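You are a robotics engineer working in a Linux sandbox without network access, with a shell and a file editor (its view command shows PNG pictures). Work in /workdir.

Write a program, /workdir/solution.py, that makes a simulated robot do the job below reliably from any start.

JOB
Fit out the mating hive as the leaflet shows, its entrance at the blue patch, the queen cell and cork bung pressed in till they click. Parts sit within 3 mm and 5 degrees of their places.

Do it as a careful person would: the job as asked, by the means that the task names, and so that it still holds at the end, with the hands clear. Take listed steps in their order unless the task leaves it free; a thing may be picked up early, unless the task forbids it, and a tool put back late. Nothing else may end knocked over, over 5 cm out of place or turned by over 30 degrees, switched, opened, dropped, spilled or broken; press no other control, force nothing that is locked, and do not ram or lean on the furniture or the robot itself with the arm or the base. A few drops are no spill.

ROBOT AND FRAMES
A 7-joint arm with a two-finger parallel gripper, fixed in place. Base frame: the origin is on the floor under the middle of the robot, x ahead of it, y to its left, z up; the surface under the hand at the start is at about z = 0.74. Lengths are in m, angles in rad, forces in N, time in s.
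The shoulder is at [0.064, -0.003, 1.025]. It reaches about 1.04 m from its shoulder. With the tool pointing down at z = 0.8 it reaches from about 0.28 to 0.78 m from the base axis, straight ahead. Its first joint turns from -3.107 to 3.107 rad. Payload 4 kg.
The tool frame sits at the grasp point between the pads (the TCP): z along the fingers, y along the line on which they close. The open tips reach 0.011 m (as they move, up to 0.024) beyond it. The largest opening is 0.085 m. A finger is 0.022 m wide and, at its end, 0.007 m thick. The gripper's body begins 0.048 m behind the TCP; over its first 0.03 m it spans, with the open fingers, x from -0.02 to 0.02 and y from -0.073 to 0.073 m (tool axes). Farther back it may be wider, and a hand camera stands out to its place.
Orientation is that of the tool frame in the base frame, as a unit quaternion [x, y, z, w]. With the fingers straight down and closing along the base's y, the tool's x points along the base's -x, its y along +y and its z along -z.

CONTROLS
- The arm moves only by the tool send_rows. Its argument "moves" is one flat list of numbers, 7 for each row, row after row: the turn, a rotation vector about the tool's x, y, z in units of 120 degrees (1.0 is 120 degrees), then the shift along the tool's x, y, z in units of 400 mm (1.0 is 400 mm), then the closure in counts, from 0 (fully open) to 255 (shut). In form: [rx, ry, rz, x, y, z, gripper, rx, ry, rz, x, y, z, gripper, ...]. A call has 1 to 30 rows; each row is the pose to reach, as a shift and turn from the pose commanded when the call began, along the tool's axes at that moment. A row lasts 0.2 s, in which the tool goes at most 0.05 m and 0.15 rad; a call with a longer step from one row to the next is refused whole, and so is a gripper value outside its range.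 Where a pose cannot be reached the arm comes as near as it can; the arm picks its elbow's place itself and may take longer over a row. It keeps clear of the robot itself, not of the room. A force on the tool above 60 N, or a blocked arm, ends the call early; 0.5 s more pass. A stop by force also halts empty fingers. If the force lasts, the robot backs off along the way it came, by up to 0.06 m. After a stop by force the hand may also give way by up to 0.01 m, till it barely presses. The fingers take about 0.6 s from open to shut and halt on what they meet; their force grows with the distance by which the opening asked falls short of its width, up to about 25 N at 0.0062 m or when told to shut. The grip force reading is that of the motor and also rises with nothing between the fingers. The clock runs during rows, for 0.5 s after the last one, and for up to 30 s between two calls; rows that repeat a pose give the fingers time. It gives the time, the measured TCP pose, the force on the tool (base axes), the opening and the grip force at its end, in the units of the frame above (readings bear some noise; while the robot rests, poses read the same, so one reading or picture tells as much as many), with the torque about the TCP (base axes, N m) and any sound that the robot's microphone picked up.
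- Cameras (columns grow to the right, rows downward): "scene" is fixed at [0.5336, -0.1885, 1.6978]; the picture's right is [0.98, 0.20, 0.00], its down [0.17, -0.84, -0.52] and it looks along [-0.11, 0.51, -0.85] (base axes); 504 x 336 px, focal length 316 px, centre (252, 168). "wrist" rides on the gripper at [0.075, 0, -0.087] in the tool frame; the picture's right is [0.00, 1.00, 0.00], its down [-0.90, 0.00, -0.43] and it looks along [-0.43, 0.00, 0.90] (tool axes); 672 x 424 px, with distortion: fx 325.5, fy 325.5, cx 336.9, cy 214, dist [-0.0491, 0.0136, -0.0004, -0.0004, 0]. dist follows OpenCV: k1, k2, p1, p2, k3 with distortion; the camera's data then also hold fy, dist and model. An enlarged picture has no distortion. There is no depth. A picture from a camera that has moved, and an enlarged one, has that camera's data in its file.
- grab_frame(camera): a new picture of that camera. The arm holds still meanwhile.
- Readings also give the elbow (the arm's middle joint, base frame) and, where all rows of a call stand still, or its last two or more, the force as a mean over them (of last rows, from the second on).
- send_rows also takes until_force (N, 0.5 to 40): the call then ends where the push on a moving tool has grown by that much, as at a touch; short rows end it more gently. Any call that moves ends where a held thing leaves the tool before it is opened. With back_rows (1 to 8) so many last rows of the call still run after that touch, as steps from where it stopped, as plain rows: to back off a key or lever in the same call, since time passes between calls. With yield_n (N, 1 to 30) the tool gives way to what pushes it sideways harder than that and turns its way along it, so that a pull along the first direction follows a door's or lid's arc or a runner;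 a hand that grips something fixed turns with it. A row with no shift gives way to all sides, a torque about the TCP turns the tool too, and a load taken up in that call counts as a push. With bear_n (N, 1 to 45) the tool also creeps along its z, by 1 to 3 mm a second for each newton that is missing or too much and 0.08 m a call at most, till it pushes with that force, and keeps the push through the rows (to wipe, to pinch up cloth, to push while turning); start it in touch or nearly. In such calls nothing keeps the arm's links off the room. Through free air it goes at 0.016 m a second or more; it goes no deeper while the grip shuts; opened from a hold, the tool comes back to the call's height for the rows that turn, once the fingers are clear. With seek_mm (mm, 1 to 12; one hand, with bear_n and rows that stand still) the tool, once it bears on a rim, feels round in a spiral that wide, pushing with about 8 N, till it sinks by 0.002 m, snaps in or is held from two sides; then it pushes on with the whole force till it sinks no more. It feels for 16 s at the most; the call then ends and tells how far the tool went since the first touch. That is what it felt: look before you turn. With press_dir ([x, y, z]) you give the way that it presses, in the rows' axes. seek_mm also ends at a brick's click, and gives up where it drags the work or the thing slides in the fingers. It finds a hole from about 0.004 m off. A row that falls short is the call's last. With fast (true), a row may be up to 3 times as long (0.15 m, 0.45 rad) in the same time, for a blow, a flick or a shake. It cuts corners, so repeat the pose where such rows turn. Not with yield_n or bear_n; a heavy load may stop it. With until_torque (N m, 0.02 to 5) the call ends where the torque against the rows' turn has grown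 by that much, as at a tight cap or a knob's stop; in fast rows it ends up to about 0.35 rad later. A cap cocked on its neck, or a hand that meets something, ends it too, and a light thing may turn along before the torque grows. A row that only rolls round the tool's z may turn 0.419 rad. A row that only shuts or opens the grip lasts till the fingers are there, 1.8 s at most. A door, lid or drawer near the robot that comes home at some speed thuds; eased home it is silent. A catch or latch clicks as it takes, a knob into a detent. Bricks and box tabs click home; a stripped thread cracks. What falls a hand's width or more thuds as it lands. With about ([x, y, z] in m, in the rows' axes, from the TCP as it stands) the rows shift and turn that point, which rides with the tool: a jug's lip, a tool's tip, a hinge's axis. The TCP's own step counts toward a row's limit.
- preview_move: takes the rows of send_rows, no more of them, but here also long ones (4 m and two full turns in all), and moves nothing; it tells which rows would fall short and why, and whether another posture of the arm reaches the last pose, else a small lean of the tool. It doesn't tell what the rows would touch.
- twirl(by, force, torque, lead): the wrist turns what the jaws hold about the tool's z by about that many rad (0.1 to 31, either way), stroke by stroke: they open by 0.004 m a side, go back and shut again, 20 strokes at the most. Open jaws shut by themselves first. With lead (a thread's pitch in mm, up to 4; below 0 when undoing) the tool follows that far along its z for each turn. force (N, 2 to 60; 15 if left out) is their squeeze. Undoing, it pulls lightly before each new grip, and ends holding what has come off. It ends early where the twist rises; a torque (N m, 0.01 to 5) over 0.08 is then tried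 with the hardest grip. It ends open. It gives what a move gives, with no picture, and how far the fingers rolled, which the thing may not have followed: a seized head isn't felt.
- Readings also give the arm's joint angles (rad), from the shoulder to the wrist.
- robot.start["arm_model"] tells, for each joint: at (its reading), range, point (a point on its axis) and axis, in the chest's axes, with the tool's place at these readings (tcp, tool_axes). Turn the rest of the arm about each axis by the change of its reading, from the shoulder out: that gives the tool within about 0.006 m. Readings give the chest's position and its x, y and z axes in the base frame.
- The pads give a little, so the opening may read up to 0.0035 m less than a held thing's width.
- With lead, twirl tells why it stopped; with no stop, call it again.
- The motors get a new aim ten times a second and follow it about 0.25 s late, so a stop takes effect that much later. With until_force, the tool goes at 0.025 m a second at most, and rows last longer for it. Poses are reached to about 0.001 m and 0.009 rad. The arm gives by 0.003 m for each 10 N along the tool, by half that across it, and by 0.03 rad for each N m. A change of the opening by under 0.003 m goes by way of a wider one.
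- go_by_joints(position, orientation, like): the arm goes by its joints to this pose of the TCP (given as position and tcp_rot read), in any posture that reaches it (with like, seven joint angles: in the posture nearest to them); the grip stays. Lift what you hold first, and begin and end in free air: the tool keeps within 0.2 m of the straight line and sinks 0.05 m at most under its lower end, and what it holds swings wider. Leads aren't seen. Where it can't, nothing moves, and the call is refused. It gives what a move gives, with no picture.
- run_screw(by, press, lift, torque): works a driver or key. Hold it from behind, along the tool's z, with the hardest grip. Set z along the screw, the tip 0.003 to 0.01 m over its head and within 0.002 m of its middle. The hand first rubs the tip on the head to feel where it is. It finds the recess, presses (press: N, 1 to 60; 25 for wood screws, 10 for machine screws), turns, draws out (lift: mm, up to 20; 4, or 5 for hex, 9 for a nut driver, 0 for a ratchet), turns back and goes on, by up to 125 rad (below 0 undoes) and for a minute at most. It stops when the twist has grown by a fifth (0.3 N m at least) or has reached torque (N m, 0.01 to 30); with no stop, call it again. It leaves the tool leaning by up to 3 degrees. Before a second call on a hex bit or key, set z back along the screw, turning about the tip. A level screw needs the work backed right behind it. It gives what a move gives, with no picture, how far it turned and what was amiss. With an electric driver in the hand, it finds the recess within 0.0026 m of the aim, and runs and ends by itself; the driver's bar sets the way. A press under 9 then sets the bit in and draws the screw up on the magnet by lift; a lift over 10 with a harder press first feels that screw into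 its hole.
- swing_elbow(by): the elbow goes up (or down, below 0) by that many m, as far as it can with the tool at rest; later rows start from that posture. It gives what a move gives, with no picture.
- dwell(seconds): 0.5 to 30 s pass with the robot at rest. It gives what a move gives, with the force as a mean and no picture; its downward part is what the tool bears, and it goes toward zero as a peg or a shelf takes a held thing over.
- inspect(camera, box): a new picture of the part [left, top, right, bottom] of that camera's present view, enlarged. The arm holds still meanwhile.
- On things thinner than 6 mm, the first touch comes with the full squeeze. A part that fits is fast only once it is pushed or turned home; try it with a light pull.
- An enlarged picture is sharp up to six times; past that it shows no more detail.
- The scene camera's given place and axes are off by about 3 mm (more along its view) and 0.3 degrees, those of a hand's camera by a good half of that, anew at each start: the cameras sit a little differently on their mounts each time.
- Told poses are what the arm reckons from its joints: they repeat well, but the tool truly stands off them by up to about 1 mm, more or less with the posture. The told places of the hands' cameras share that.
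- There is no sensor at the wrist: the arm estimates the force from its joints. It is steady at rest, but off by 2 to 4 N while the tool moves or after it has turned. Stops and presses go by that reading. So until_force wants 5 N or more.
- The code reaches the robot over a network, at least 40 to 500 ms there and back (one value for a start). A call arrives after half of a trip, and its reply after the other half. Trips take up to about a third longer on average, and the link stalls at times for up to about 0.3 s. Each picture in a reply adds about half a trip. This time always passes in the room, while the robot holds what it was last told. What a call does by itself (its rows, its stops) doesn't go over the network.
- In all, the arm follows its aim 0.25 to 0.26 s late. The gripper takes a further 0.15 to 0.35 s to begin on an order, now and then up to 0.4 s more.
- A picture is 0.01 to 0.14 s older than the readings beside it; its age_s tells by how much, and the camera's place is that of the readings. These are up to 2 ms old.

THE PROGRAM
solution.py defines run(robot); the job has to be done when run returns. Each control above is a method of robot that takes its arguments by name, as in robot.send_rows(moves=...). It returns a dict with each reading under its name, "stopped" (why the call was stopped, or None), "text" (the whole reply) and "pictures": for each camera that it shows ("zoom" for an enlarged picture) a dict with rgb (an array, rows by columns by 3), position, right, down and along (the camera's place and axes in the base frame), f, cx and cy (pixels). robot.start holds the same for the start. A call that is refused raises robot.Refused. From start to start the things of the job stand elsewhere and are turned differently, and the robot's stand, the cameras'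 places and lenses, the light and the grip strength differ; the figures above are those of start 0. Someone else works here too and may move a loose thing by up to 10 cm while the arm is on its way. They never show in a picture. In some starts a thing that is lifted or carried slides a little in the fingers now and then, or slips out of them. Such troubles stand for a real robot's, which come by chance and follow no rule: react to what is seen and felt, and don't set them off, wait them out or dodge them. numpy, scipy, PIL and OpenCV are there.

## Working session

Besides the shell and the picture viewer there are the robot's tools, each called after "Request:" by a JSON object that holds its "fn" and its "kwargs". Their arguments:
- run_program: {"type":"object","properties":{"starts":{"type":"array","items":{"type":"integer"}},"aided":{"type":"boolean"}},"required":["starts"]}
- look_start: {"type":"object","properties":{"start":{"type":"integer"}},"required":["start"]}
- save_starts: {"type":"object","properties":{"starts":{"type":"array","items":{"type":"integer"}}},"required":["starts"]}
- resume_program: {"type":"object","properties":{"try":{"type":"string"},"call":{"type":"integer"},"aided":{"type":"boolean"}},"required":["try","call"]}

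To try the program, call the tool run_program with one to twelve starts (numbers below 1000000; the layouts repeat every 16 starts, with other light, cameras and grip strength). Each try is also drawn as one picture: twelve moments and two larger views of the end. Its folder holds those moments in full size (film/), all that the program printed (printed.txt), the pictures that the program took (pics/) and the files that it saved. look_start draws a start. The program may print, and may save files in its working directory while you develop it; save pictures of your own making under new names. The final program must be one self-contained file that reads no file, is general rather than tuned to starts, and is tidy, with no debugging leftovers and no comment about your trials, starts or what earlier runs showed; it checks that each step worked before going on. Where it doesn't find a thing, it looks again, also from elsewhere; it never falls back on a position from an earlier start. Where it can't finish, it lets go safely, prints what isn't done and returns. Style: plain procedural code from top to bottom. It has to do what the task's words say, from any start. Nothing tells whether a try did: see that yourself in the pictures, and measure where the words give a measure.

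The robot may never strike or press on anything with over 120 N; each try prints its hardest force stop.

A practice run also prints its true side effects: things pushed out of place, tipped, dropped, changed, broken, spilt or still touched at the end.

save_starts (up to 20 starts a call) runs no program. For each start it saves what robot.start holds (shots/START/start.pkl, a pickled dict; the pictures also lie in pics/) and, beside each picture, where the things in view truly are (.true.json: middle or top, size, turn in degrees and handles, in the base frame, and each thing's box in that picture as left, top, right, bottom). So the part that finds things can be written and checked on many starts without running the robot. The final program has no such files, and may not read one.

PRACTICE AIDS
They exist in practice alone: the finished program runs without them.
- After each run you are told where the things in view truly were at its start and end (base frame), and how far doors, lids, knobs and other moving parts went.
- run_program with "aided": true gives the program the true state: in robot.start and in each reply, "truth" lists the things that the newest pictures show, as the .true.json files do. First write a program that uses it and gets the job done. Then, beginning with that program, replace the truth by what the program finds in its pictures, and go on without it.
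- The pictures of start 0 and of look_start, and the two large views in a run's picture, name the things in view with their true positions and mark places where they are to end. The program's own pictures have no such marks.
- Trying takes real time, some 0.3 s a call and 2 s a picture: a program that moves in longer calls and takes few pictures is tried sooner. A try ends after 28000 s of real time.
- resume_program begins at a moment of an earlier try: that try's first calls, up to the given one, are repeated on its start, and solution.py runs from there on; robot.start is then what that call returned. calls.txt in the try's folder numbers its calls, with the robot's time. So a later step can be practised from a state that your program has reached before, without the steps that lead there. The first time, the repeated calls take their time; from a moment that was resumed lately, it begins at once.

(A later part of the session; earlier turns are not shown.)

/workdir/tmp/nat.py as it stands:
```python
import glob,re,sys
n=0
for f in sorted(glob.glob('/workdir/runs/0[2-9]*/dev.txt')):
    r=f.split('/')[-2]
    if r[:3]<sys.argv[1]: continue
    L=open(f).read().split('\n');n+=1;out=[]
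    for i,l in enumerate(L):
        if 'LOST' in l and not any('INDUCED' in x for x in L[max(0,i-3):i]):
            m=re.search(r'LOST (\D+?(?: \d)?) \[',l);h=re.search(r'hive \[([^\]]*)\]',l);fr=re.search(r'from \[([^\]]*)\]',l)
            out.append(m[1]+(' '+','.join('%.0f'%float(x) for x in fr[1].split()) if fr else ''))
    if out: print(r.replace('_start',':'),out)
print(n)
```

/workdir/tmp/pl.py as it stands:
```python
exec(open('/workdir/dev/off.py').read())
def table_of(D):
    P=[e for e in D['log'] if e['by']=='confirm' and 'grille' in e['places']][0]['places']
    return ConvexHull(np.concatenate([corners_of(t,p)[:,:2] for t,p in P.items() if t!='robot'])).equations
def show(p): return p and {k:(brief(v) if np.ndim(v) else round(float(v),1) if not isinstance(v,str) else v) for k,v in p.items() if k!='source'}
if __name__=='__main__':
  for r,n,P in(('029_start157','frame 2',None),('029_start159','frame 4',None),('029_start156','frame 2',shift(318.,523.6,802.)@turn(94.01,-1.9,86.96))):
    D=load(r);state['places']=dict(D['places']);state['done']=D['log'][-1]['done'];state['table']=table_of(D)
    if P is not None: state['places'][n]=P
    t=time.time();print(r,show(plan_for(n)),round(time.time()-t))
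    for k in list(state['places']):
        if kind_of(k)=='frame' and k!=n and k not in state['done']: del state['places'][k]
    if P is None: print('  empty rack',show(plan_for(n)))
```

```bash
cd /workdir; cat dev/p3.py; cat dev/hooks.py; cat tmp/acc.py; cat tmp/ed.py
```

```text
# ---------------------------------------------------------------- moving the arm

SHOULDER = np.array([60.0, 0.0, 1025.0])
UPPER_ARM, FOREARM, HAND = 421.0, 314.5, 309.5
MAST_BEARING = 102  # farther round, the forearm meets the mast on the robot's stand


def take_readings(reply):
    tool = shift(*(np.array(reply["position"]) * 1000))
    tool[:3, :3] = Rotation.from_quat(reply["tcp_rot"]).as_matrix()
    state.update(tool=tool, opening=reply["opening"] * 1000, joints=reply["joint angles"],
                 force=np.array(reply["wrist_force"]), reply=reply)
    if any(line.startswith("heard") and ("snap" in line or "click" in line) for line in reply["text"].splitlines()):
        state["clicked"] = True


def order(control, **arguments):
    """Use one of the robot's controls.  Gives why it was refused or stopped early, or None."""
    try:
        take_readings(getattr(state["robot"], control)(**arguments))
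    except state["robot"].Refused:
        return "refused"
    return state["reply"]["stopped"]


def posture(pose, reserve=7):
    """Joint angles for a pose with the elbow up, or None if it leaves the arm less than that reserve of bend."""
    wrist = pose[:3, 3] - HAND * pose[:3, 2] - SHOULDER
    span = length(wrist)
    if not 243 + reserve < span < 733 - reserve or length(wrist[:2]) < 150 or heading(wrist) > MAST_BEARING - reserve:
        return None
    rise = 90 - angle_between(wrist, UP)
    shoulder = 90 - rise - np.degrees(np.arccos((UPPER_ARM ** 2 + span ** 2 - FOREARM ** 2) / (2 * UPPER_ARM * span)))
    elbow = np.degrees(np.arccos((span ** 2 - UPPER_ARM ** 2 - FOREARM ** 2) / (2 * UPPER_ARM * FOREARM)))
    local = turn(y=-shoulder - elbow) @ turn(z=-heading(wrist)) @ pose
    twist, bend = -heading(local[:3, 2]), angle_between(local[:3, 2], UP)
    if bend > 120 - reserve:
        return None
    if abs(twist) > 105:
        twist, bend = wrap(twist + 180), -bend
    roll = wrap(180 + twist - heading((turn(y=-bend) @ turn(z=twist) @ local)[:3, 0]))
    return np.array([heading(wrist), shoulder, 0, elbow, twist, bend, roll - twist])


def polar(pose):
    """A pose as bearing, radius, height, roll, and lean across and along the radius."""
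    spoke = pose[:3, 3] - SHOULDER
    local = turn(z=-heading(spoke)) @ pose
    lean = unit(np.cross(-UP, local[:3, 2])) * angle_between(-UP, local[:3, 2])
    roll = heading((turn(*-lean) @ local)[:3, 0])
    return np.array([heading(spoke), length(spoke[:2]), pose[2, 3], roll, lean[0], lean[1]])


def from_polar(values):
    bearing, radius, height, roll, lean_x, lean_y = values
    return (shift(*SHOULDER[:2]) @ turn(z=bearing) @ shift(radius, 0, height)
            @ turn(lean_x, lean_y) @ turn(z=roll) @ DOWN)


def send(poses, **options):
    """Send the tool through the poses.  Gives why it stopped early, or None."""
    for first in range(0, len(poses), 30):
        batch, moves = poses[first:first + 30], []
        for pose in batch:
            step = inverse(state["aim"]) @ pose
            moves += [*(rotation_of(step) / 120), *(step[:3, 3] / 400), state["closure"]]
        stopped = order("send_rows", moves=[float(value) for value in moves], **options)
        if stopped:
            line = [blend(a, b, share) for a, b in zip([state["aim"]] + batch, batch) for share in np.linspace(0, 1, 60)]
            nearest = min(line, key=lambda pose: pose_gap(pose, state["tool"]))
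            state["aim"] = nearest if pose_gap(nearest, state["tool"]) < 3 else state["tool"]
            return stopped
        state["aim"] = batch[-1]
    return None


def pose_gap(a, b):
    """How far apart two poses are; a degree counts as 2 mm."""
    return float(np.hypot(length(a[:3, 3] - b[:3, 3]), 2 * length(rotation_of(inverse(a) @ b))))


def paced(path, stride):
    """Rows along a path that start and end gently."""
    cost = np.cumsum([0] + [max(length(a[:3, 3] - b[:3, 3]) / stride, length(rotation_of(inverse(a) @ b)) / 7.5, 1e-6)
                            for a, b in zip(path, path[1:])])
    count = 1
    while True:
        speeds = np.minimum(np.minimum(np.arange(count) + 1, count - np.arange(count)) / 3, 1)
        if speeds.sum() >= cost[-1]:
            break
        count += 1
    marks = np.interp(np.cumsum(speeds) / speeds.sum() * cost[-1], cost, np.arange(len(path)))
    legs = np.minimum(marks.astype(int), len(path) - 2)
    return [blend(path[leg], path[leg + 1], mark - leg) for leg, mark in zip(legs, marks)]


def move(pose, stride=25.0, rest=0, **options):
    """Go straight to a pose."""
    return send(paced([state["aim"], pose], stride) + [pose] * rest, **options)


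def feel(pose, force=7.0, stride=4.0):
    """Go slowly toward a pose till something pushes back."""
    count = int(np.ceil(pose_gap(state["aim"], pose) / stride + 1e-6))
    return send([blend(state["aim"], pose, (k + 1) / count) for k in range(count)], until_force=force)


def grip(opening):
    state["closure"] = float(np.clip(255 * (1 - opening / 85), 0, 255))
    send([state["aim"]] * 2)


def moving_skin():
    """Points on the hand and on what it holds, in the tool's frame."""
    skin = hand_model(max(state["opening"], 85 * (1 - state["closure"] / 255)))["skin"][::3]
    if state["held"]:
        name, in_hand = state["held"]
        skin = np.concatenate([skin, apply(in_hand, skin_of(name))])
    return skin


def free_air(points, margin):
    return points[:, 2].min() >= TABLE + min(margin, 15) and clearance(points, enough=margin) >= margin


def passable(pose, skin, margin):
    """Whether the hand may pass through a pose; less is asked close to where it is now."""
    near = pose_gap(pose, state["aim"]) < 30
    return (near or posture(pose, 2) is not None) and free_air(apply(pose, skin), margin - 3 * near)


def leg_between(start, end):
    """The way between two polar poses: straight, or round the robot if it is long or passes close to it."""
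    count = int((np.abs(end - start) / (2.5, 20, 20, 6, 5, 5)).max()) + 2
    poses = np.array([from_polar(values) for values in np.linspace(start, end, count)])
    if abs(end[0] - start[0]) < 45 and min(start[1], end[1]) > 350:
        poses[:, :3, 3] = np.linspace(poses[0, :3, 3], poses[-1, :3, 3], count)
    return list(poses)


def route(goal):
    """A free way to the goal, as two paths: up and round the robot with the hand fairly upright, and down."""
    start, end, skin = polar(state["aim"]), polar(goal), moving_skin()
    roll = np.degrees(state["joints"][4] + state["joints"][6])
    start[3] = roll + wrap(start[3] - roll)
    if abs(start[3] + wrap(end[3] - start[3])) < 195:
        end[3] = start[3] + wrap(end[3] - start[3])
    detours = sorted((lift + cost, lift, radius) for lift in (0, 20, 45, 70, 100, 140, 190, 250)
                     for radius, cost in ((900, 0), (600, 10), (500, 75), (420, 150)))
    for margin in (15, 8, 3) if state["held"] else (30, 15, 8, 3):
        for _, lift, radius in detours:
            corners = np.array([start, start, start, end, end, end])
            corners[1:5, 2] = max(start[2], end[2]) + lift
            corners[2:4, 1] = corners[2:4, 1].clip(None, radius)
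            if length((start - end)[[0, 4, 5]]) > 15:
                corners[2:4, 4:] *= 16 / np.maximum(length(corners[2:4, 4:]), 16)[:, None]
            for k in (1, 4):
                while posture(from_polar(corners[k])) is None and corners[k, 2] > corners[0 if k == 1 else 5, 2]:
                    corners[k, 2] -= 10
            legs = []
            for a, b in zip(corners, corners[1:]):
                legs.append(leg_between(a, b))
                if 1 < len(legs) < 5 and not all(passable(pose, skin, margin) for pose in legs[-1]):
                    break
            else:
                return [sum(legs[:4], []), legs[4]]
    return None


def go_by_joints(pose):
    """Let the arm find a fresh posture with the elbow up."""
    stopped = order("go_by_joints", position=(pose[:3, 3] / 1000).tolist(),
                    orientation=Rotation.from_matrix(pose[:3, :3]).as_quat().tolist(),
                    like=np.radians(posture(pose)).clip(-2.9, 2.9).tolist())
    state["aim"] = state["tool"] if stopped else pose
    return not stopped


def unwind():
    """Rise well above all things, and let the arm find a fresh posture there with the elbow up."""
    bearing, _, _, roll, _, _ = polar(state["aim"])
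    bearing, height = min(bearing, 75), 1180 if state["held"] else 1130
    send(paced(sum(route(from_polar((bearing, 430, height, roll, 0, 0))) or [[state["aim"]] * 2], []), 30.0))
    dbg('UNWIND', np.degrees(state["joints"]).round())
    state["aim"] = state["tool"]
    for radius, rise, lean in ((430, 0, 0), (480, 25, -10), (520, 50, -30), (540, 70, -45), (400, 10, 0)):
        if state["tool"][2, 3] < height - 50 or go_by_joints(from_polar((bearing, radius, height + rise, 0, 0, lean))):
            break


def travel(goal, opening=None):
    """Go to a pose through free air, and tell whether the tool got there."""
    if opening is not None:
        state["closure"] = 255 * (1 - opening / 85)
    stride = 30.0 if state["held"] else 45.0
    for attempt in range(4):
        joints = np.abs(np.degrees(state["joints"]))
        straight = pose_gap(shift(z=goal[2, 3] - state["aim"][2, 3]) @ state["aim"], goal) < 12
        if attempt == 2 or attempt < 2 and not straight and (joints[4] > 125 or joints[2] > 60):
            unwind()
            straight = False
        paths = [[state["aim"], goal]] if straight else route(goal)
        if paths is None:
            return False
        for path in paths if pose_gap(paths[0][-1], goal) > 5 else [sum(paths, [])]:
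            if send(paced(path, stride) + path[-1:] * 2):
                return False
            if pose_gap(state["tool"], path[-1]) > 8:
                break
        if abs(np.degrees(state["joints"][2])) > 25 and abs(np.degrees(state["joints"][6])) < 135:
            order("swing_elbow", by=0.4)
            dbg('  elbow', np.degrees(state["joints"]).round(), brief(inverse(goal) @ state["tool"]))
        if pose_gap(state["tool"], goal) < 2:
            return True
        state["aim"] = state["tool"]
    return False


def viewpoint(target, distance, direction=UP, aim=10.0):
    """A tool pose from which the camera sees the target from about the given direction."""
    inward = unit(np.r_[SHOULDER[:2] - target[:2], 0])
    roll_now, choices = polar(state["aim"])[3], []
    for slant in (0, 0.15, -0.15, 0.3, -0.3, 0.5, 0.8):
        ray = -unit(unit(direction) + slant * inward)
        lean = turn(*(unit(np.cross(-UP, ray)) * angle_between(-UP, ray)))
        for roll in range(-120, 121, 15):
            camera = shift(*(target - distance * ray)) @ lean @ turn(z=heading(-inward) + roll - 90) @ DOWN @ turn(x=-aim)
            pose = camera @ inverse(state["mount"])
            if posture(pose) is not None:
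                choices.append((200 * abs(slant) + 0.1 * abs(roll - roll_now) + angle_between(pose[:3, 2], -UP), pose))
    for _, pose in sorted(choices, key=lambda choice: choice[0]):
        if clearance(apply(pose, hand_model(85)["skin"][::3])) > 20:
            return pose
    return None




# ---- development hooks
import pickle, builtins, traceback
LOG = []
TRUTH = {}
class Spy:
    def __init__(s, robot): s.r = robot; s.start = robot.start; s.Refused = robot.Refused; s.n = 0; s.last = None
    def __getattr__(s, k):
        def call(**kw):
            s.n += 1
            try: r = getattr(s.r, k)(**kw); s.last = r
            except s.Refused as e:
                s.n -= 1; dbg('REFUSED', k, e); raise
            if 'clock' in r: TRUTH['clock'] = r['clock']
            if r.get('truth'): TRUTH['now'] = r['truth']
            extra = [l for l in r['text'].split('\n') if l.split(':')[0] not in ('clock','position','tcp_rot','wrist_force','torque','opening','grip_force','joint angles','elbow','chest position','chest axes',"joints allow a turn about the tool's z of")]
            extra = [l for l in extra if 'as much as was asked' not in l and 'mean' not in l[:40]]
            if extra and k not in ('inspect', 'grab_frame'): dbg('   >>', k, extra)
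            return r
        return call
def dbg(*a):
    with open('dev.txt', 'a') as f: builtins.print('[%s %.0fs p%d]' % (getattr(state.get('robot'), 'n', ''), TRUTH.get('clock', 0), len(LOG) - 1), *a, file=f)
def print(*a):
    dbg('PRINT', *a); builtins.print(*a)
_snap = snap
def snap(*a, **k):
    v = _snap(*a, **k); r = state['robot'].last
    import sys
    LOG.append(dict(new=1, n=state['robot'].n, picture=dict(r['pictures']['zoom'], rgb=None, jpg=cv2.imencode('.jpg', r['pictures']['zoom']['rgb'], [cv2.IMWRITE_JPEG_QUALITY, 98, cv2.IMWRITE_JPEG_SAMPLING_FACTOR, cv2.IMWRITE_JPEG_SAMPLING_FACTOR_444])[1]), clock=TRUTH.get('clock'), truth=r.get('truth'), tool=v['tool'], mount=state['mount'], opening=state['opening'],
                    places=dict(state['places']), done=list(state['done']), held=state['held'], by=sys._getframe(1).f_code.co_name, fits=[]))
    v['id'] = len(LOG) - 1
    if False:
        n = state['held'][0]
        enlarged('scene', view_of(state['robot'].start['pictures']['scene']), np.r_[corners_of(n, v['tool'] @ state['held'][1]), corners_of(n, seat_of(n))], 25)
        z = state['robot'].last['pictures']['zoom']
        LOG[-1]['scene'] = dict(z, rgb=None, jpg=cv2.imencode('.jpg', z['rgb'], [cv2.IMWRITE_JPEG_QUALITY, 98, cv2.IMWRITE_JPEG_SAMPLING_FACTOR, cv2.IMWRITE_JPEG_SAMPLING_FACTOR_444])[1]); LOG[-1]['elbow'] = state['reply']['elbow']
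    return v
_fit = fit
def fit(name, pose, views, spread, pivot=None, screens=None):
    out = _fit(name, pose, views, spread, pivot, screens)
    if LOG: LOG[-1]['fits'].append(dict(name=name, start=pose, views=[v.get('id') for v in views], spread=spread, pivot=pivot, pose=out[0], support=out[1]))
    return out
def brief(T): return '%s %s' % (np.round(T[:3, 3], 1), np.round(rotation_of(T), 2))
_run = run
def run(robot):
    np.set_printoptions(suppress=True, precision=2, linewidth=200)
    try: _run(Spy(robot))
    except Exception: dbg(traceback.format_exc()); builtins.print("CRASH", traceback.format_exc()[-120:])
    finally:
        import resource; u = resource.getrusage(0); dbg('USAGE', u.ru_maxrss // 1024, 'MB', round(u.ru_utime), 's cpu')
        pickle.dump(dict(log=LOG, start=dict(robot.start), places=state.get('places'), mount=state.get('mount'), gains=state.get('gains'), light=state.get('light'), table=state.get('table')), open('log.pkl', 'wb'))
"""acc.py PATTERNS: true end errors of finished runs (hive frame), against nominal and against the body"""
exec(open('/workdir/dev/off.py').read())
import collections
try: C=pickle.load(open('tmp/acc.pkl','rb'))
except Exception: C={}
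runs=[r for p in sys.argv[1:] for r in sorted(glob.glob('runs/%s_*'%p)) if os.path.exists(r+'/log.pkl') and 'fitted out' in open(r+'/printed.txt').read()]
for run in runs:
    if run in C: continue
    D=load(run);L=D['log'];h=next(e for e in L if 'grille' in e['places'])['places']['floor']
    W=turn(z=round(heading(h[:3,0])/45)*45+90);q=(inverse(W)@h)[:3,3];h=W@shift(round((q[0]-5)/25)*25+5,round((q[1]-30)/25)*25+30,770)@turn(z=-90)
    P={'floor':h};R={'est':(inverse(h)@D['places']['floor'])[:3,3],'est0':(inverse(h)@next(e for e in L if 'grille' in e['places'])['places']['floor'])[:3,3]}
    for n,(b,p,_) in SEATS.items():
        P[n]=P[b]@p;m=middle_of(n,P[n])
        for e in L[::-1]:
            ts=[t for t in e['truth'] or [] if TN.get(t['name'])==kind_of(n) and length(np.array(t['centre'])*1000-m)<16]
            if ts: R[n]=(np.array(ts[0]['centre'])*1000-m)@h[:3,:3];break
    C[run]=R
pickle.dump(C,open('tmp/acc.pkl','wb'))
S=collections.defaultdict(list)
for run in runs:
    for n,d in C[run].items(): S[kind_of(n)].append((d,d-C[run]['body'],d-C[run]['crown'],run[5:].replace('start','')))
np.set_printoptions(precision=1)
for k,v in S.items():
    a,b,c=(np.array([x[i] for x in v]) for i in range(3))
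    print('%-8s n%3d mean'%(k,len(a)),a.mean(0),'sd',a.std(0)[:2],'max',abs(a).max(0),'>2.5: %d >3: %d'%((length(a)>2.5).sum(),(length(a)>3).sum()),'| vs body max',abs(b).max(0)[:2],'>2.5: %d >3: %d'%((length(b)>2.5).sum(),(length(b)>3).sum()),*(['| vs crown',abs(c).max(0)[:2]] if k=='roof' else []),[x[3] for x in v if length(x[0])>2.9 or length(x[1])>2.9])
def sub(f,a,b,n=1):
    f='/workdir/dev/%s.py'%f;s=open(f).read()
    assert s.count(a)==n,(f,s.count(a),a)
    open(f,'w').write(s.replace(a,b))
def func(f,name,new):
    import re
    f='/workdir/dev/%s.py'%f;s=open(f).read()
    m=re.search(r'^def %s\(.*?\n\n\n'%name,s,re.S|re.M);assert m,name
    open(f,'w').write(s[:m.start()]+(new.strip('\n')+'\n\n\n' if new.strip() else '')+s[m.end():])
```

```bash
cd /workdir; export OMP_NUM_THREADS=1 OPENBLAS_NUM_THREADS=1; python3 tmp/acc.py 040 041; grep -h DRAG runs/043_*/dev.txt | cut -d']' -f2- | sort | cut -c1-170 | head -100
```

```text
est      n 22 mean [-0.3 -0.1  0.1] sd [0.9 0.6] max [1.5 1.2 0.5] >2.5: 0 >3: 0 | vs body max [1.4 1.6] >2.5: 0 >3: 0 []
est0     n 22 mean [-0.1 -0.7  0.1] sd [0.5 0.6] max [1.2 1.8 0.8] >2.5: 0 >3: 0 | vs body max [2.1 2.7] >2.5: 2 >3: 1 ['040_168']
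grille   n 22 mean [-0.3  0.  -0.5] sd [0.6 0.4] max [1.5 1.2 0.5] >2.5: 0 >3: 0 | vs body max [2.5 2. ] >2.5: 1 >3: 0 []
body     n 22 mean [-0.3  0.2  0. ] sd [0.9 0.7] max [1.5 1.2 0. ] >2.5: 0 >3: 0 | vs body max [0. 0.] >2.5: 0 >3: 0 []
gate     n 22 mean [-0.1  0.2  0. ] sd [0.9 0.6] max [2.  1.2 0. ] >2.5: 0 >3: 0 | vs body max [1.1 1.3] >2.5: 0 >3: 0 []
excluder n 22 mean [-0.8  0.1  0. ] sd [0.7 0.8] max [1.8 1.6 0. ] >2.5: 0 >3: 0 | vs body max [1.9 1.5] >2.5: 0 >3: 0 []
tub      n 22 mean [-0.6  0.4  0. ] sd [0.9 0.7] max [2.3 1.9 0. ] >2.5: 0 >3: 0 | vs body max [1.5 2. ] >2.5: 0 >3: 0 []
fondant  n 22 mean [-0.6  0.4  0.5] sd [1.3 0.9] max [3. 2. 1.] >2.5: 3 >3: 2 | vs body max [2.2 2.1] >2.5: 1 >3: 0 ['040_166', '041_181']
frame    n110 mean [-0.5  0.1  0. ] sd [1.  0.8] max [2.1 2.  0. ] >2.5: 0 >3: 0 | vs body max [1.6 1.5] >2.5: 0 >3: 0 []
crown    n 22 mean [-0.4 -0.3  0. ] sd [1.1 0.9] max [2. 2. 0.] >2.5: 1 >3: 0 | vs body max [1.4 1.5] >2.5: 0 >3: 0 []
cell     n 22 mean [-0.4 -0.3  0. ] sd [1.1 0.9] max [1.8 2.  0. ] >2.5: 1 >3: 0 | vs body max [1.4 1.5] >2.5: 0 >3: 0 []
bung     n 22 mean [-0.3 -0.2  0. ] sd [1.1 0.9] max [2.  2.5 0. ] >2.5: 1 >3: 1 | vs body max [1.6 1.5] >2.5: 0 >3: 0 ['041_187']
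roof     n 22 mean [-0.7  0.4  0. ] sd [1.2 0.7] max [2. 2. 0.] >2.5: 0 >3: 0 | vs body max [2.  1.4] >2.5: 0 >3: 0 | vs crown [2. 2.] []
 DRAG [0, [-0.1, -0.9], [-0.4, 1.2], -0.0, [[0.4, 0.2, -0.6], [0.3, 1.1, -0.7], [-2.7, -2.9, 19.8], [0.2, 1.2, -0.6]]]
 DRAG [0, [-0.1, 0.1], [0.0, 0.4], -0.0, [[-0.6, 0.1, -0.6], [-0.5, 0.4, -0.7], [-1.6, -4.8, 19.0], [-0.5, 0.6, -0.6]]]
 DRAG [0, [-0.2, -1.6], [0.4, -0.0], -0.0, [[-0.2, 0.1, -0.7], [-0.2, 0.1, -0.8], [-2.0, 0.3, 21.1], [-0.3, -0.4, -0.7]]]
 DRAG [0, [-0.2, -2.7], [-0.0, -0.4], 0.0, [[-0.0, 0.6, -0.8], [0.1, 1.5, -0.9], [-1.0, 0.0, 19.6], [-0.2, 0.5, -0.7]]]
 DRAG [0, [-0.5, 0.1], [-0.0, 0.8], 0.0, [[-0.1, 0.5, -0.8], [-0.1, 0.8, -0.9], [-3.4, -3.9, 19.8], [-0.2, 0.9, -0.9]]]
 DRAG [0, [-0.7, -0.6], [-0.0, 1.2], 0.0, [[0.2, 0.1, -0.7], [0.2, 0.8, -0.9], [-4.7, -4.4, 20.2], [0.2, 1.0, -0.8]]]
 DRAG [0, [-1.2, -0.4], [0.4, 0.4], -0.0, [[0.4, -0.3, -0.6], [0.3, -0.2, -0.7], [-5.2, -1.8, 21.4], [0.0, -0.1, -0.6]]]
 DRAG [0, [-1.4, -2.1], [-0.4, -0.4], -0.0, [[-0.5, 0.5, -0.5], [-0.5, 0.6, -0.7], [-1.5, 0.0, 19.8], [-0.8, -0.5, -0.7]]]
 DRAG [0, [0.3, 0.5], [0.4, 0.4], 0.0, [[0.7, 0.0, -0.3], [0.8, 0.3, -0.4], [-6.8, 2.4, 20.3], [0.8, 0.4, -0.4]]]
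 DRAG [0, [0.4, -2.7], [0.4, -1.6], 0.0, [[0.4, 0.2, -0.5], [0.7, 0.2, -0.6], [-1.9, 1.3, 19.6], [0.8, -1.0, -0.4]]]
 DRAG [0, [0.5, -0.6], [0.4, 0.4], -0.0, [[-0.1, 0.1, -0.6], [-0.1, 0.3, -0.7], [-4.2, 1.7, 19.7], [-0.1, 0.4, -0.7]]]
 DRAG [0, [0.6, -0.4], [-0.4, 0.4], 0.0, [[-0.1, 0.7, -0.8], [-0.1, 1.0, -1.0], [-4.1, -3.1, 20.4], [-0.1, 1.2, -0.9]]]
 DRAG [0, [0.6, 0.5], [0.0, 0.4], -0.0, [[-0.5, 0.6, -0.6], [-0.3, 0.8, -0.7], [-5.6, -0.5, 20.0], [-0.3, 0.9, -0.6]]]
 DRAG [0, [0.7, 0.0], [0.4, -0.4], -0.0, [[-0.4, 0.3, -0.7], [-0.3, 0.5, -0.8], [-4.6, 2.0, 18.3], [0.4, 0.3, -0.3]]]
 DRAG [0, [0.8, 1.6], [0.4, 3.2], 0.0, [[0.1, 0.9, -0.8], [0.6, 5.3, -0.9], [-0.4, 0.0, 19.3], [0.7, 4.8, -0.9]]]
 DRAG [0, [1.1, 0.3], [0.4, 1.6], 0.0, [[0.1, 0.5, -0.9], [0.2, 1.4, -1.0], [-4.3, -4.0, 20.6], [0.2, 1.5, -1.0]]]
 DRAG [0, [1.3, -1.5], [0.8, -0.8], 0.0, [[0.2, 0.8, -0.5], [0.4, 0.9, -0.6], [-1.4, 2.7, 19.8], [1.0, 0.1, -0.4]]]
 DRAG [0, [1.9, 0.6], [0.8, 1.6], 0.8, [[-0.3, 0.1, -0.6], [0.2, 1.4, -0.9], [-4.5, -4.1, 20.0], [0.5, 1.6, -0.8]]]
 DRAG [1, [-0.2, 0.9], [-0.4, 2.4], -0.8, [[-0.5, 0.4, -0.6], [-1.5, 4.5, -0.6], [-1.2, 1.1, 20.6], [-0.9, 2.9, -0.8]]]
 DRAG [1, [-0.3, -2.3], [-0.0, -2.4], 0.0, [[0.0, 0.1, -0.8], [0.2, 1.0, -0.9], [-1.4, -2.9, 19.5], [0.2, 1.0, -0.9]]]
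 DRAG [1, [-0.6, -0.5], [0.0, 0.0], 0.0, [[-0.4, -0.1, -0.3], [1.3, 3.9, -0.3], [-0.4, -3.3, 19.6], [0.4, 1.9, -0.5]]]
 DRAG [1, [-0.6, -0.7], [-0.4, 1.2], -0.0, [[-0.4, 0.8, -0.4], [-1.4, 3.0, -0.8], [-1.2, 3.3, 19.3], [-0.6, 1.7, -0.6]]]
 DRAG [1, [-0.7, -0.4], [-0.0, 2.0], 0.0, [[-0.1, -0.0, -0.8], [0.3, 2.8, -1.0], [0.4, -2.3, 20.1], [0.3, 2.4, -0.9]]]
 DRAG [1, [-0.7, 0.1], [-0.4, 1.6], -0.0, [[-0.6, 0.2, -0.7], [0.7, 5.0, -0.7], [2.7, -3.6, 19.2], [-0.6, 1.5, -0.8]]]
 DRAG [1, [-0.8, 0.8], [0.0, 2.0], 0.0, [[0.1, 0.4, -0.4], [0.5, 4.6, -0.5], [1.4, 3.1, 21.0], [0.2, 3.7, -0.4]]]
 DRAG [1, [-1.2, -1.8], [0.0, 0.4], -0.0, [[-0.6, -0.5, -0.4], [-0.7, -0.3, -0.5], [-3.9, -1.9, 18.8], [-1.0, -0.6, -0.4]]]
 DRAG [1, [-1.2, -3.0], [-0.4, -3.2], -0.0, [[-0.4, -0.1, -0.6], [-0.4, 0.1, -0.7], [0.8, -2.5, 21.0], [-0.4, 0.1, -0.6]]]
 DRAG [1, [-1.2, 1.4], [-0.4, 3.6], -0.0, [[-0.2, 0.3, -0.5], [-0.1, 5.0, -0.8], [-1.3, 0.6, 21.7], [-0.8, 3.3, -0.6]]]
 DRAG [1, [-1.6, -1.4], [-0.8, 0.8], -0.0, [[0.2, 0.3, -0.6], [-0.2, 2.3, -0.9], [0.7, -2.6, 20.1], [-0.4, 2.2, -0.8]]]
 DRAG [1, [0.4, -2.7], [-0.4, -0.8], 0.0, [[0.0, 0.4, -0.7], [0.2, 1.0, -0.8], [-1.2, -0.3, 18.9], [0.2, 0.9, -0.7]]]
 DRAG [1, [0.5, -2.0], [0.0, 0.0], -0.0, [[0.6, 0.6, -0.6], [0.8, 0.7, -0.7], [-3.0, 1.2, 20.7], [0.7, 0.2, -0.7]]]
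 DRAG [1, [0.6, -0.3], [0.4, 1.6], -0.8, [[-0.3, 0.1, -0.7], [0.8, 4.4, -0.8], [0.6, -1.4, 20.6], [0.8, 4.4, -0.7]]]
 DRAG [1, [0.7, -2.6], [0.4, -2.0], 0.0, [[0.2, 0.2, -0.7], [0.2, 1.0, -0.7], [-1.2, -0.2, 20.4], [0.2, 0.9, -0.7]]]
 DRAG [1, [0.8, 0.3], [1.2, 2.4], 0.8, [[-0.3, 0.3, -0.6], [0.1, 4.6, -0.9], [-1.0, -0.3, 20.2], [0.2, 4.0, -0.8]]]
 DRAG [1, [1.0, 0.9], [1.2, 0.8], 0.0, [[-0.6, 0.1, -0.7], [0.2, 4.7, -0.7], [-1.0, -1.8, 19.6], [0.2, 4.7, -0.7]]]
 DRAG [1, [2.0, 0.2], [1.6, -0.4], 0.0, [[0.2, -0.2, -0.4], [1.8, 3.9, -0.4], [1.2, 1.6, 19.8], [1.9, 3.1, -0.3]]]
 DRAG [2, [-0.1, -2.3], [0.8, -0.4], -0.0, [[0.6, 0.2, -0.4], [0.7, -0.6, -0.6], [2.0, 1.4, 5.3], [0.7, -1.8, 5.9]]]
 DRAG [2, [-0.2, -1.3], [-1.2, -1.2], 0.0, [[-0.5, 0.5, -0.7], [-0.8, -0.6, -1.0], [-1.1, -1.3, 3.7], [-0.9, -0.8, 5.5]]]
 DRAG [2, [-0.2, 0.1], [0.4, 0.8], -0.0, [[0.2, -0.2, -0.5], [0.2, 0.4, -0.6], [0.8, 0.1, 3.7], [0.4, 0.1, 6.1]]]
 DRAG [2, [-0.3, -2.5], [-1.6, -1.2], -0.0, [[0.4, 0.2, -0.5], [0.0, -1.1, -0.5], [-1.0, -1.7, 3.4], [-0.2, -2.8, 5.2]]]
 DRAG [2, [-0.7, -4.0], [-0.4, -2.8], 0.0, [[0.1, -0.1, -0.9], [-0.8, -3.6, -0.8], [-1.6, -0.1, 3.7], [-0.5, -4.1, 5.4]]]
 DRAG [2, [-0.8, 0.2], [-0.4, 0.4], 0.0, [[0.4, 0.8, -0.6], [0.0, 1.0, -0.9], [-0.8, -1.2, 3.6], [-0.8, 0.6, 5.0]]]
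 DRAG [2, [-1.0, -4.1], [-0.4, -2.8], -0.0, [[-0.5, 0.1, -0.6], [-1.2, -2.7, -0.4], [0.5, 0.5, 6.3], [-1.0, -3.8, 5.6]]]
 DRAG [2, [-1.0, 1.5], [-3.6, 2.0], 0.0, [[0.1, 0.7, -0.4], [-1.1, 2.5, -0.2], [1.0, 0.5, 4.8], [-0.8, 2.0, 5.9]]]
 DRAG [2, [-1.1, -1.9], [-2.0, -1.6], 0.0, [[0.0, 0.5, -0.7], [-0.9, -1.3, -0.8], [-0.1, -0.5, 4.4], [-0.8, -1.6, 6.0]]]
 DRAG [2, [-1.3, -3.1], [-2.0, -1.6], 0.8, [[0.0, -0.2, -0.5], [-0.9, -2.2, -0.6], [-0.1, -0.5, 3.5], [-1.2, -3.0, 5.7]]]
 DRAG [2, [-2.1, -3.4], [-1.2, -1.2], -0.8, [[-0.2, 0.1, -0.7], [-2.0, -1.6, -0.9], [-0.6, -1.9, 6.5], [-2.1, -3.3, 5.4]]]
 DRAG [2, [-2.3, -2.0], [-1.2, -1.2], 0.8, [[-0.2, 0.4, -0.8], [-2.9, -1.4, -0.6], [-1.2, 0.0, 4.6], [-2.9, -1.6, 5.7]]]
 DRAG [2, [0.0, -3.8], [0.8, -2.8], -0.0, [[-0.3, -0.0, -0.6], [-0.1, -3.3, -0.6], [-1.9, -0.9, 6.1], [-0.3, -3.8, 6.0]]]
 DRAG [2, [0.1, 0.7], [-0.4, 1.2], 0.0, [[0.3, 0.3, -0.7], [0.5, 1.8, -0.6], [0.6, 0.0, 3.8], [-0.0, 1.0, 5.8]]]
 DRAG [2, [0.4, -3.0], [-1.2, -2.0], 0.0, [[0.8, 0.3, -0.3], [0.7, -2.1, -0.6], [-0.7, -0.7, 4.0], [0.4, -2.4, 6.1]]]
 DRAG [2, [1.4, -0.1], [0.4, 0.0], -0.0, [[0.2, 0.3, -0.5], [1.5, 0.4, -0.7], [-0.4, 0.8, 4.0], [1.5, -0.3, 5.7]]]
 DRAG [2, [1.4, -2.9], [2.4, -1.2], -0.0, [[-0.3, 0.2, -0.7], [1.1, -1.8, -0.5], [-1.6, -1.0, 6.0], [1.5, -2.5, 5.8]]]
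 DRAG [2, [1.7, -0.1], [1.2, 0.8], 0.0, [[0.2, 0.1, -0.8], [2.5, 0.5, -0.8], [-0.9, -1.2, 4.8], [2.0, -0.3, 5.6]]]
```

```bash
cd /workdir; cat tmp/mc.py; cat dev/off.py | head -60; python3 tmp/nat.py 040 041 2>/dev/null | cut -c1-200
```

```text
"""mc.py seed count kinds: plan chains from random landings"""
__name__='x';exec(open('/workdir/tmp/pl.py').read())
LAY=pickle.load(open('tmp/lay.pkl','rb'))
ATT={'frame':SIDES*3+UPRIGHT+INVERTED,'gate':ENDS,'tub':SIDES+ENDS[:1]+UPRIGHT,'fondant':SIDES*2+ENDS[:1]+UPRIGHT,'cell':(turn(y=76),),'bung':UPRIGHT+INVERTED,'grille':UPRIGHT,'crown':UPRIGHT,'roof':UPRIGHT,'body':UPRIGHT}
def case(seed,kind):
    g=np.random.default_rng(seed);k=int(g.integers(16));n=kind+(' %d'%g.integers(1,6) if kind=='frame' else '')
    state.update(places=dict(LAY[k]),failures=[],done=[],held=None);state['set aside']=[];P=state['places']
    state["table"]=ConvexHull(np.concatenate([corners_of(a,b)[:,:2] for a,b in P.items() if a!="robot"])).equations
    for m in SEATS:
        if m==n: break
        P[m]=seat_of(m);state['done'].append(m)
    a,b=middle_of(n,P.pop(n)),middle_of(n,seat_of(n))
    for _ in range(5000):
        p=a+(b-a)*g.random()+g.normal(size=3)*45
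        T=shift(*p[:2])@turn(z=g.uniform(0,360))@resting(n,ATT[kind][g.integers(len(ATT[kind]))],TABLE)
        if on_table(p)>0 and clearance(np.r_[apply(T,skin_of(n)),apply(T,model_of(n)['filling'])])>0.5: break
    P[n]=T;return k,n
if sys.argv[0].endswith('mc.py'):
  for seed in map(int,sys.argv[1].split(',')) if ',' in sys.argv[1] else range(int(sys.argv[1]),int(sys.argv[1])+int(sys.argv[2])):
    for kind in sys.argv[3].split(','):
        k,n=case(seed,kind);P=state['places'];t=time.time();out=[];h=inverse(P['floor'])@P[n];res='LOOP'
        for it in range(7):
            p=plan_for(n)
            if p is None: res='NONE';break
            if 'path' in p: out.append('DRAG %.0f/%.0f'%(length((p['path'][0]-p['path'][-1])[:3,3]),length(rotation_of(inverse(P[n])@p['target']))));P[n]=p['target'];continue
            out.append('%s%d/%.1f/c%.0f'%('' if p['name']==n else p['name'],angle_between(p['target'][:3,2],UP),p['room'],p['cost']))
            if p.get('seated'): res='ok';break
            T=p['target']
            if kind=='frame' and 100<angle_between(T[:3,2],UP)<170: T=shift(*middle_of(n,T)[:2])@turn(z=heading(T[:3,2]))@resting(n,turn(y=90),TABLE)
            P[p['name']]=T;state['set aside']+=[p['name']]*(p['name']!=n)
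        print(res,seed,n,'lay',k,middle_of(n,h).round()[:2],'tilt %d'%angle_between(h[:3,2],UP),out,'%.0fs'%(time.time()-t),flush=True)
"""offline helpers"""
import sys,pickle,numpy as np,cv2,time,os,glob
os.chdir('/workdir')
np.set_printoptions(suppress=True,precision=2,linewidth=200)
for _f in sorted(glob.glob('dev/p[0-9].py')): exec(compile(open(_f).read(),_f,'exec'))
TN={'hive body':'body','floor grille':'grille','feeder tub':'tub','comb frame':'frame','fondant block':'fondant','entrance gate':'gate','crown board':'crown','hive roof':'roof','queen excluder':'excluder','queen cell':'cell','cork bung':'bung','leaflet':'leaflet'}
def rundir(run):
    if isinstance(run,int): return sorted(glob.glob('runs/%03d_*'%run))[0]
    return run if run.startswith('runs') else 'runs/'+run
def load(run):
    D=pickle.load(open(rundir(run)+'/log.pkl','rb'))
    state.clear();state.update(held=None,places={},table=D.get("table",np.zeros((1,3))),gains=D.get("gains",np.ones(3)),light=D.get("light",1.0),failures=[],done=[]);state["set aside"]=[]
    take_readings(D['start']);state['lens']=view_of(D['start']['pictures']['wrist'])
    state['mount']=state['told mount']=MOUNT;state['woff']=(state['lens']['camera']@inverse(MOUNT))[:3,3]-state['tool'][:3,3];state['aim']=state['tool']
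    return D
def V(e,mount=None):
    if e['picture']['rgb'] is None: e['picture']['rgb']=cv2.imdecode(e['picture']['jpg'],1)
    v=view_of(e['picture']);v['tool']=e['tool'] if 'new' in e else shift(*-state['woff'])@v['camera']@inverse(MOUNT);v['camera']=v['tool']@(e['mount'] if mount is None else mount)
    v['screens']=[(hand_model(e['opening'])['fingers'],v['tool'],1.0)];v['raw']=e['picture']['rgb'];return v
def brief(T): return '%s %s'%(np.round(T[:3,3],2),np.round(rotation_of(T),2))
def bright(im,g=.75): return ((np.clip(im,0,255)/255.)**g*255).astype(np.uint8)
def dots(im,px,col=(0,255,255),r=10,k=1):
    for q in px:
        q=(q+.5)*k-.5
        if abs(q).max()<5000: cv2.circle(im,(int(q[0]*16),int(q[1]*16)),r,col,-1,cv2.LINE_AA,4)
    return im
def draw(v,items,k=1,screens=None):
    im=bright(v.get('raw',v['rgb']))
    if k!=1: im=cv2.resize(im,None,fx=k,fy=k,interpolation=cv2.INTER_CUBIC)
    im=np.ascontiguousarray(im)
    cols=[(0,255,255),(255,0,255),(0,255,0),(255,0,0),(80,80,255)]
    for i,(n,p) in enumerate(items):
        dots(im,project(v,visible_dots(n,p,v,screens_for(n) if screens is None else screens)[0])[0],cols[i%5],k=k)
    return im
def mont(ims,n):
    w=max(i.shape[1] for i in ims);h=max(i.shape[0] for i in ims)
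    W=np.zeros((h*((len(ims)+n-1)//n),w*n,3),np.uint8)
    for k,i in enumerate(ims): W[h*(k//n):h*(k//n)+i.shape[0],w*(k%n):w*(k%n)+i.shape[1]]=i
    return W
def save(im,n='tmp/a.png'): cv2.imwrite(n,np.ascontiguousarray(im[...,::-1]))
def label(im,t,y=14): 
    im=np.ascontiguousarray(im);cv2.putText(im,t,(4,y),0,.5,(0,0,0),3);cv2.putText(im,t,(4,y),0,.5,(255,255,0),1);return im
SURV=sorted(glob.glob('runs/009_*'))+sorted(glob.glob('runs/010_*'))
def rect(v,T,z,xr,yr,s=4,axis=2,step=10,g=.7):
    xs=np.arange(xr[0],xr[1],1/s);ys=np.arange(yr[1],yr[0],-1/s);X,Y=np.meshgrid(xs,ys)
    L=[X,Y];L.insert(axis,X*0+z)
    q=project(v,apply(T,np.stack(L,-1)))[0].astype(np.float32)
    im=bright(cv2.remap(v['raw'],q[...,0],q[...,1],cv2.INTER_CUBIC),g)
    for x in range(int(np.ceil(xr[0]/step))*step,xr[1],step):
        cv2.putText(im,str(x),(int((x-xr[0])*s)-10,10),0,.35,(0,255,255))
        for y in range(int(np.ceil(yr[0]/step))*step,yr[1],step):
            cv2.circle(im,(int((x-xr[0])*s),int((yr[1]-y)*s)),1,(0,255,255),-1)
            cv2.putText(im,str(y),(0,int((yr[1]-y)*s)+3),0,.35,(0,255,255))
    return im
def true_pose(t):
    k=TN[t['name']];c=np.array(t['centre'])*1000
    if k=='body': return shift(*c)@turn(z=t['yaw'])@shift(0,5,-50)
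    return shift(*c)@turn(z=t['yaw'])@turn(y=t.get('tilt',0) if k=='cell' else 0)@shift(0,0,-MODELS[k]['middle'][2])
def true_places(entries):
    T={};fr={}
040:165 ['frame 1 2,-0,25']
040:167 ['grille -54,-85,71', 'frame 1 -50,11,140', 'crown -140,111,149']
040:168 ['frame 4 -314,2,140', 'frame 5 -43,13,140', 'cell -182,0,6']
040:172 ['fondant -1,-0,29', 'frame 2 -46,10,142']
041:177 ['frame 4 -0,0,28', 'frame 5 -5,-12,83', 'cell -160,129,469', 'cell -173,-38,-85']
041:178 ['frame 3 -308,2,67']
041:179 ['frame 2 -176,18,140']
041:182 ['tub -1,-1,35', 'fondant -2,19,150']
041:183 ['frame 3 -270,10,140']
041:185 ['tub 0,-0,30']
043:179 ['bung -299,16,80']
38
```

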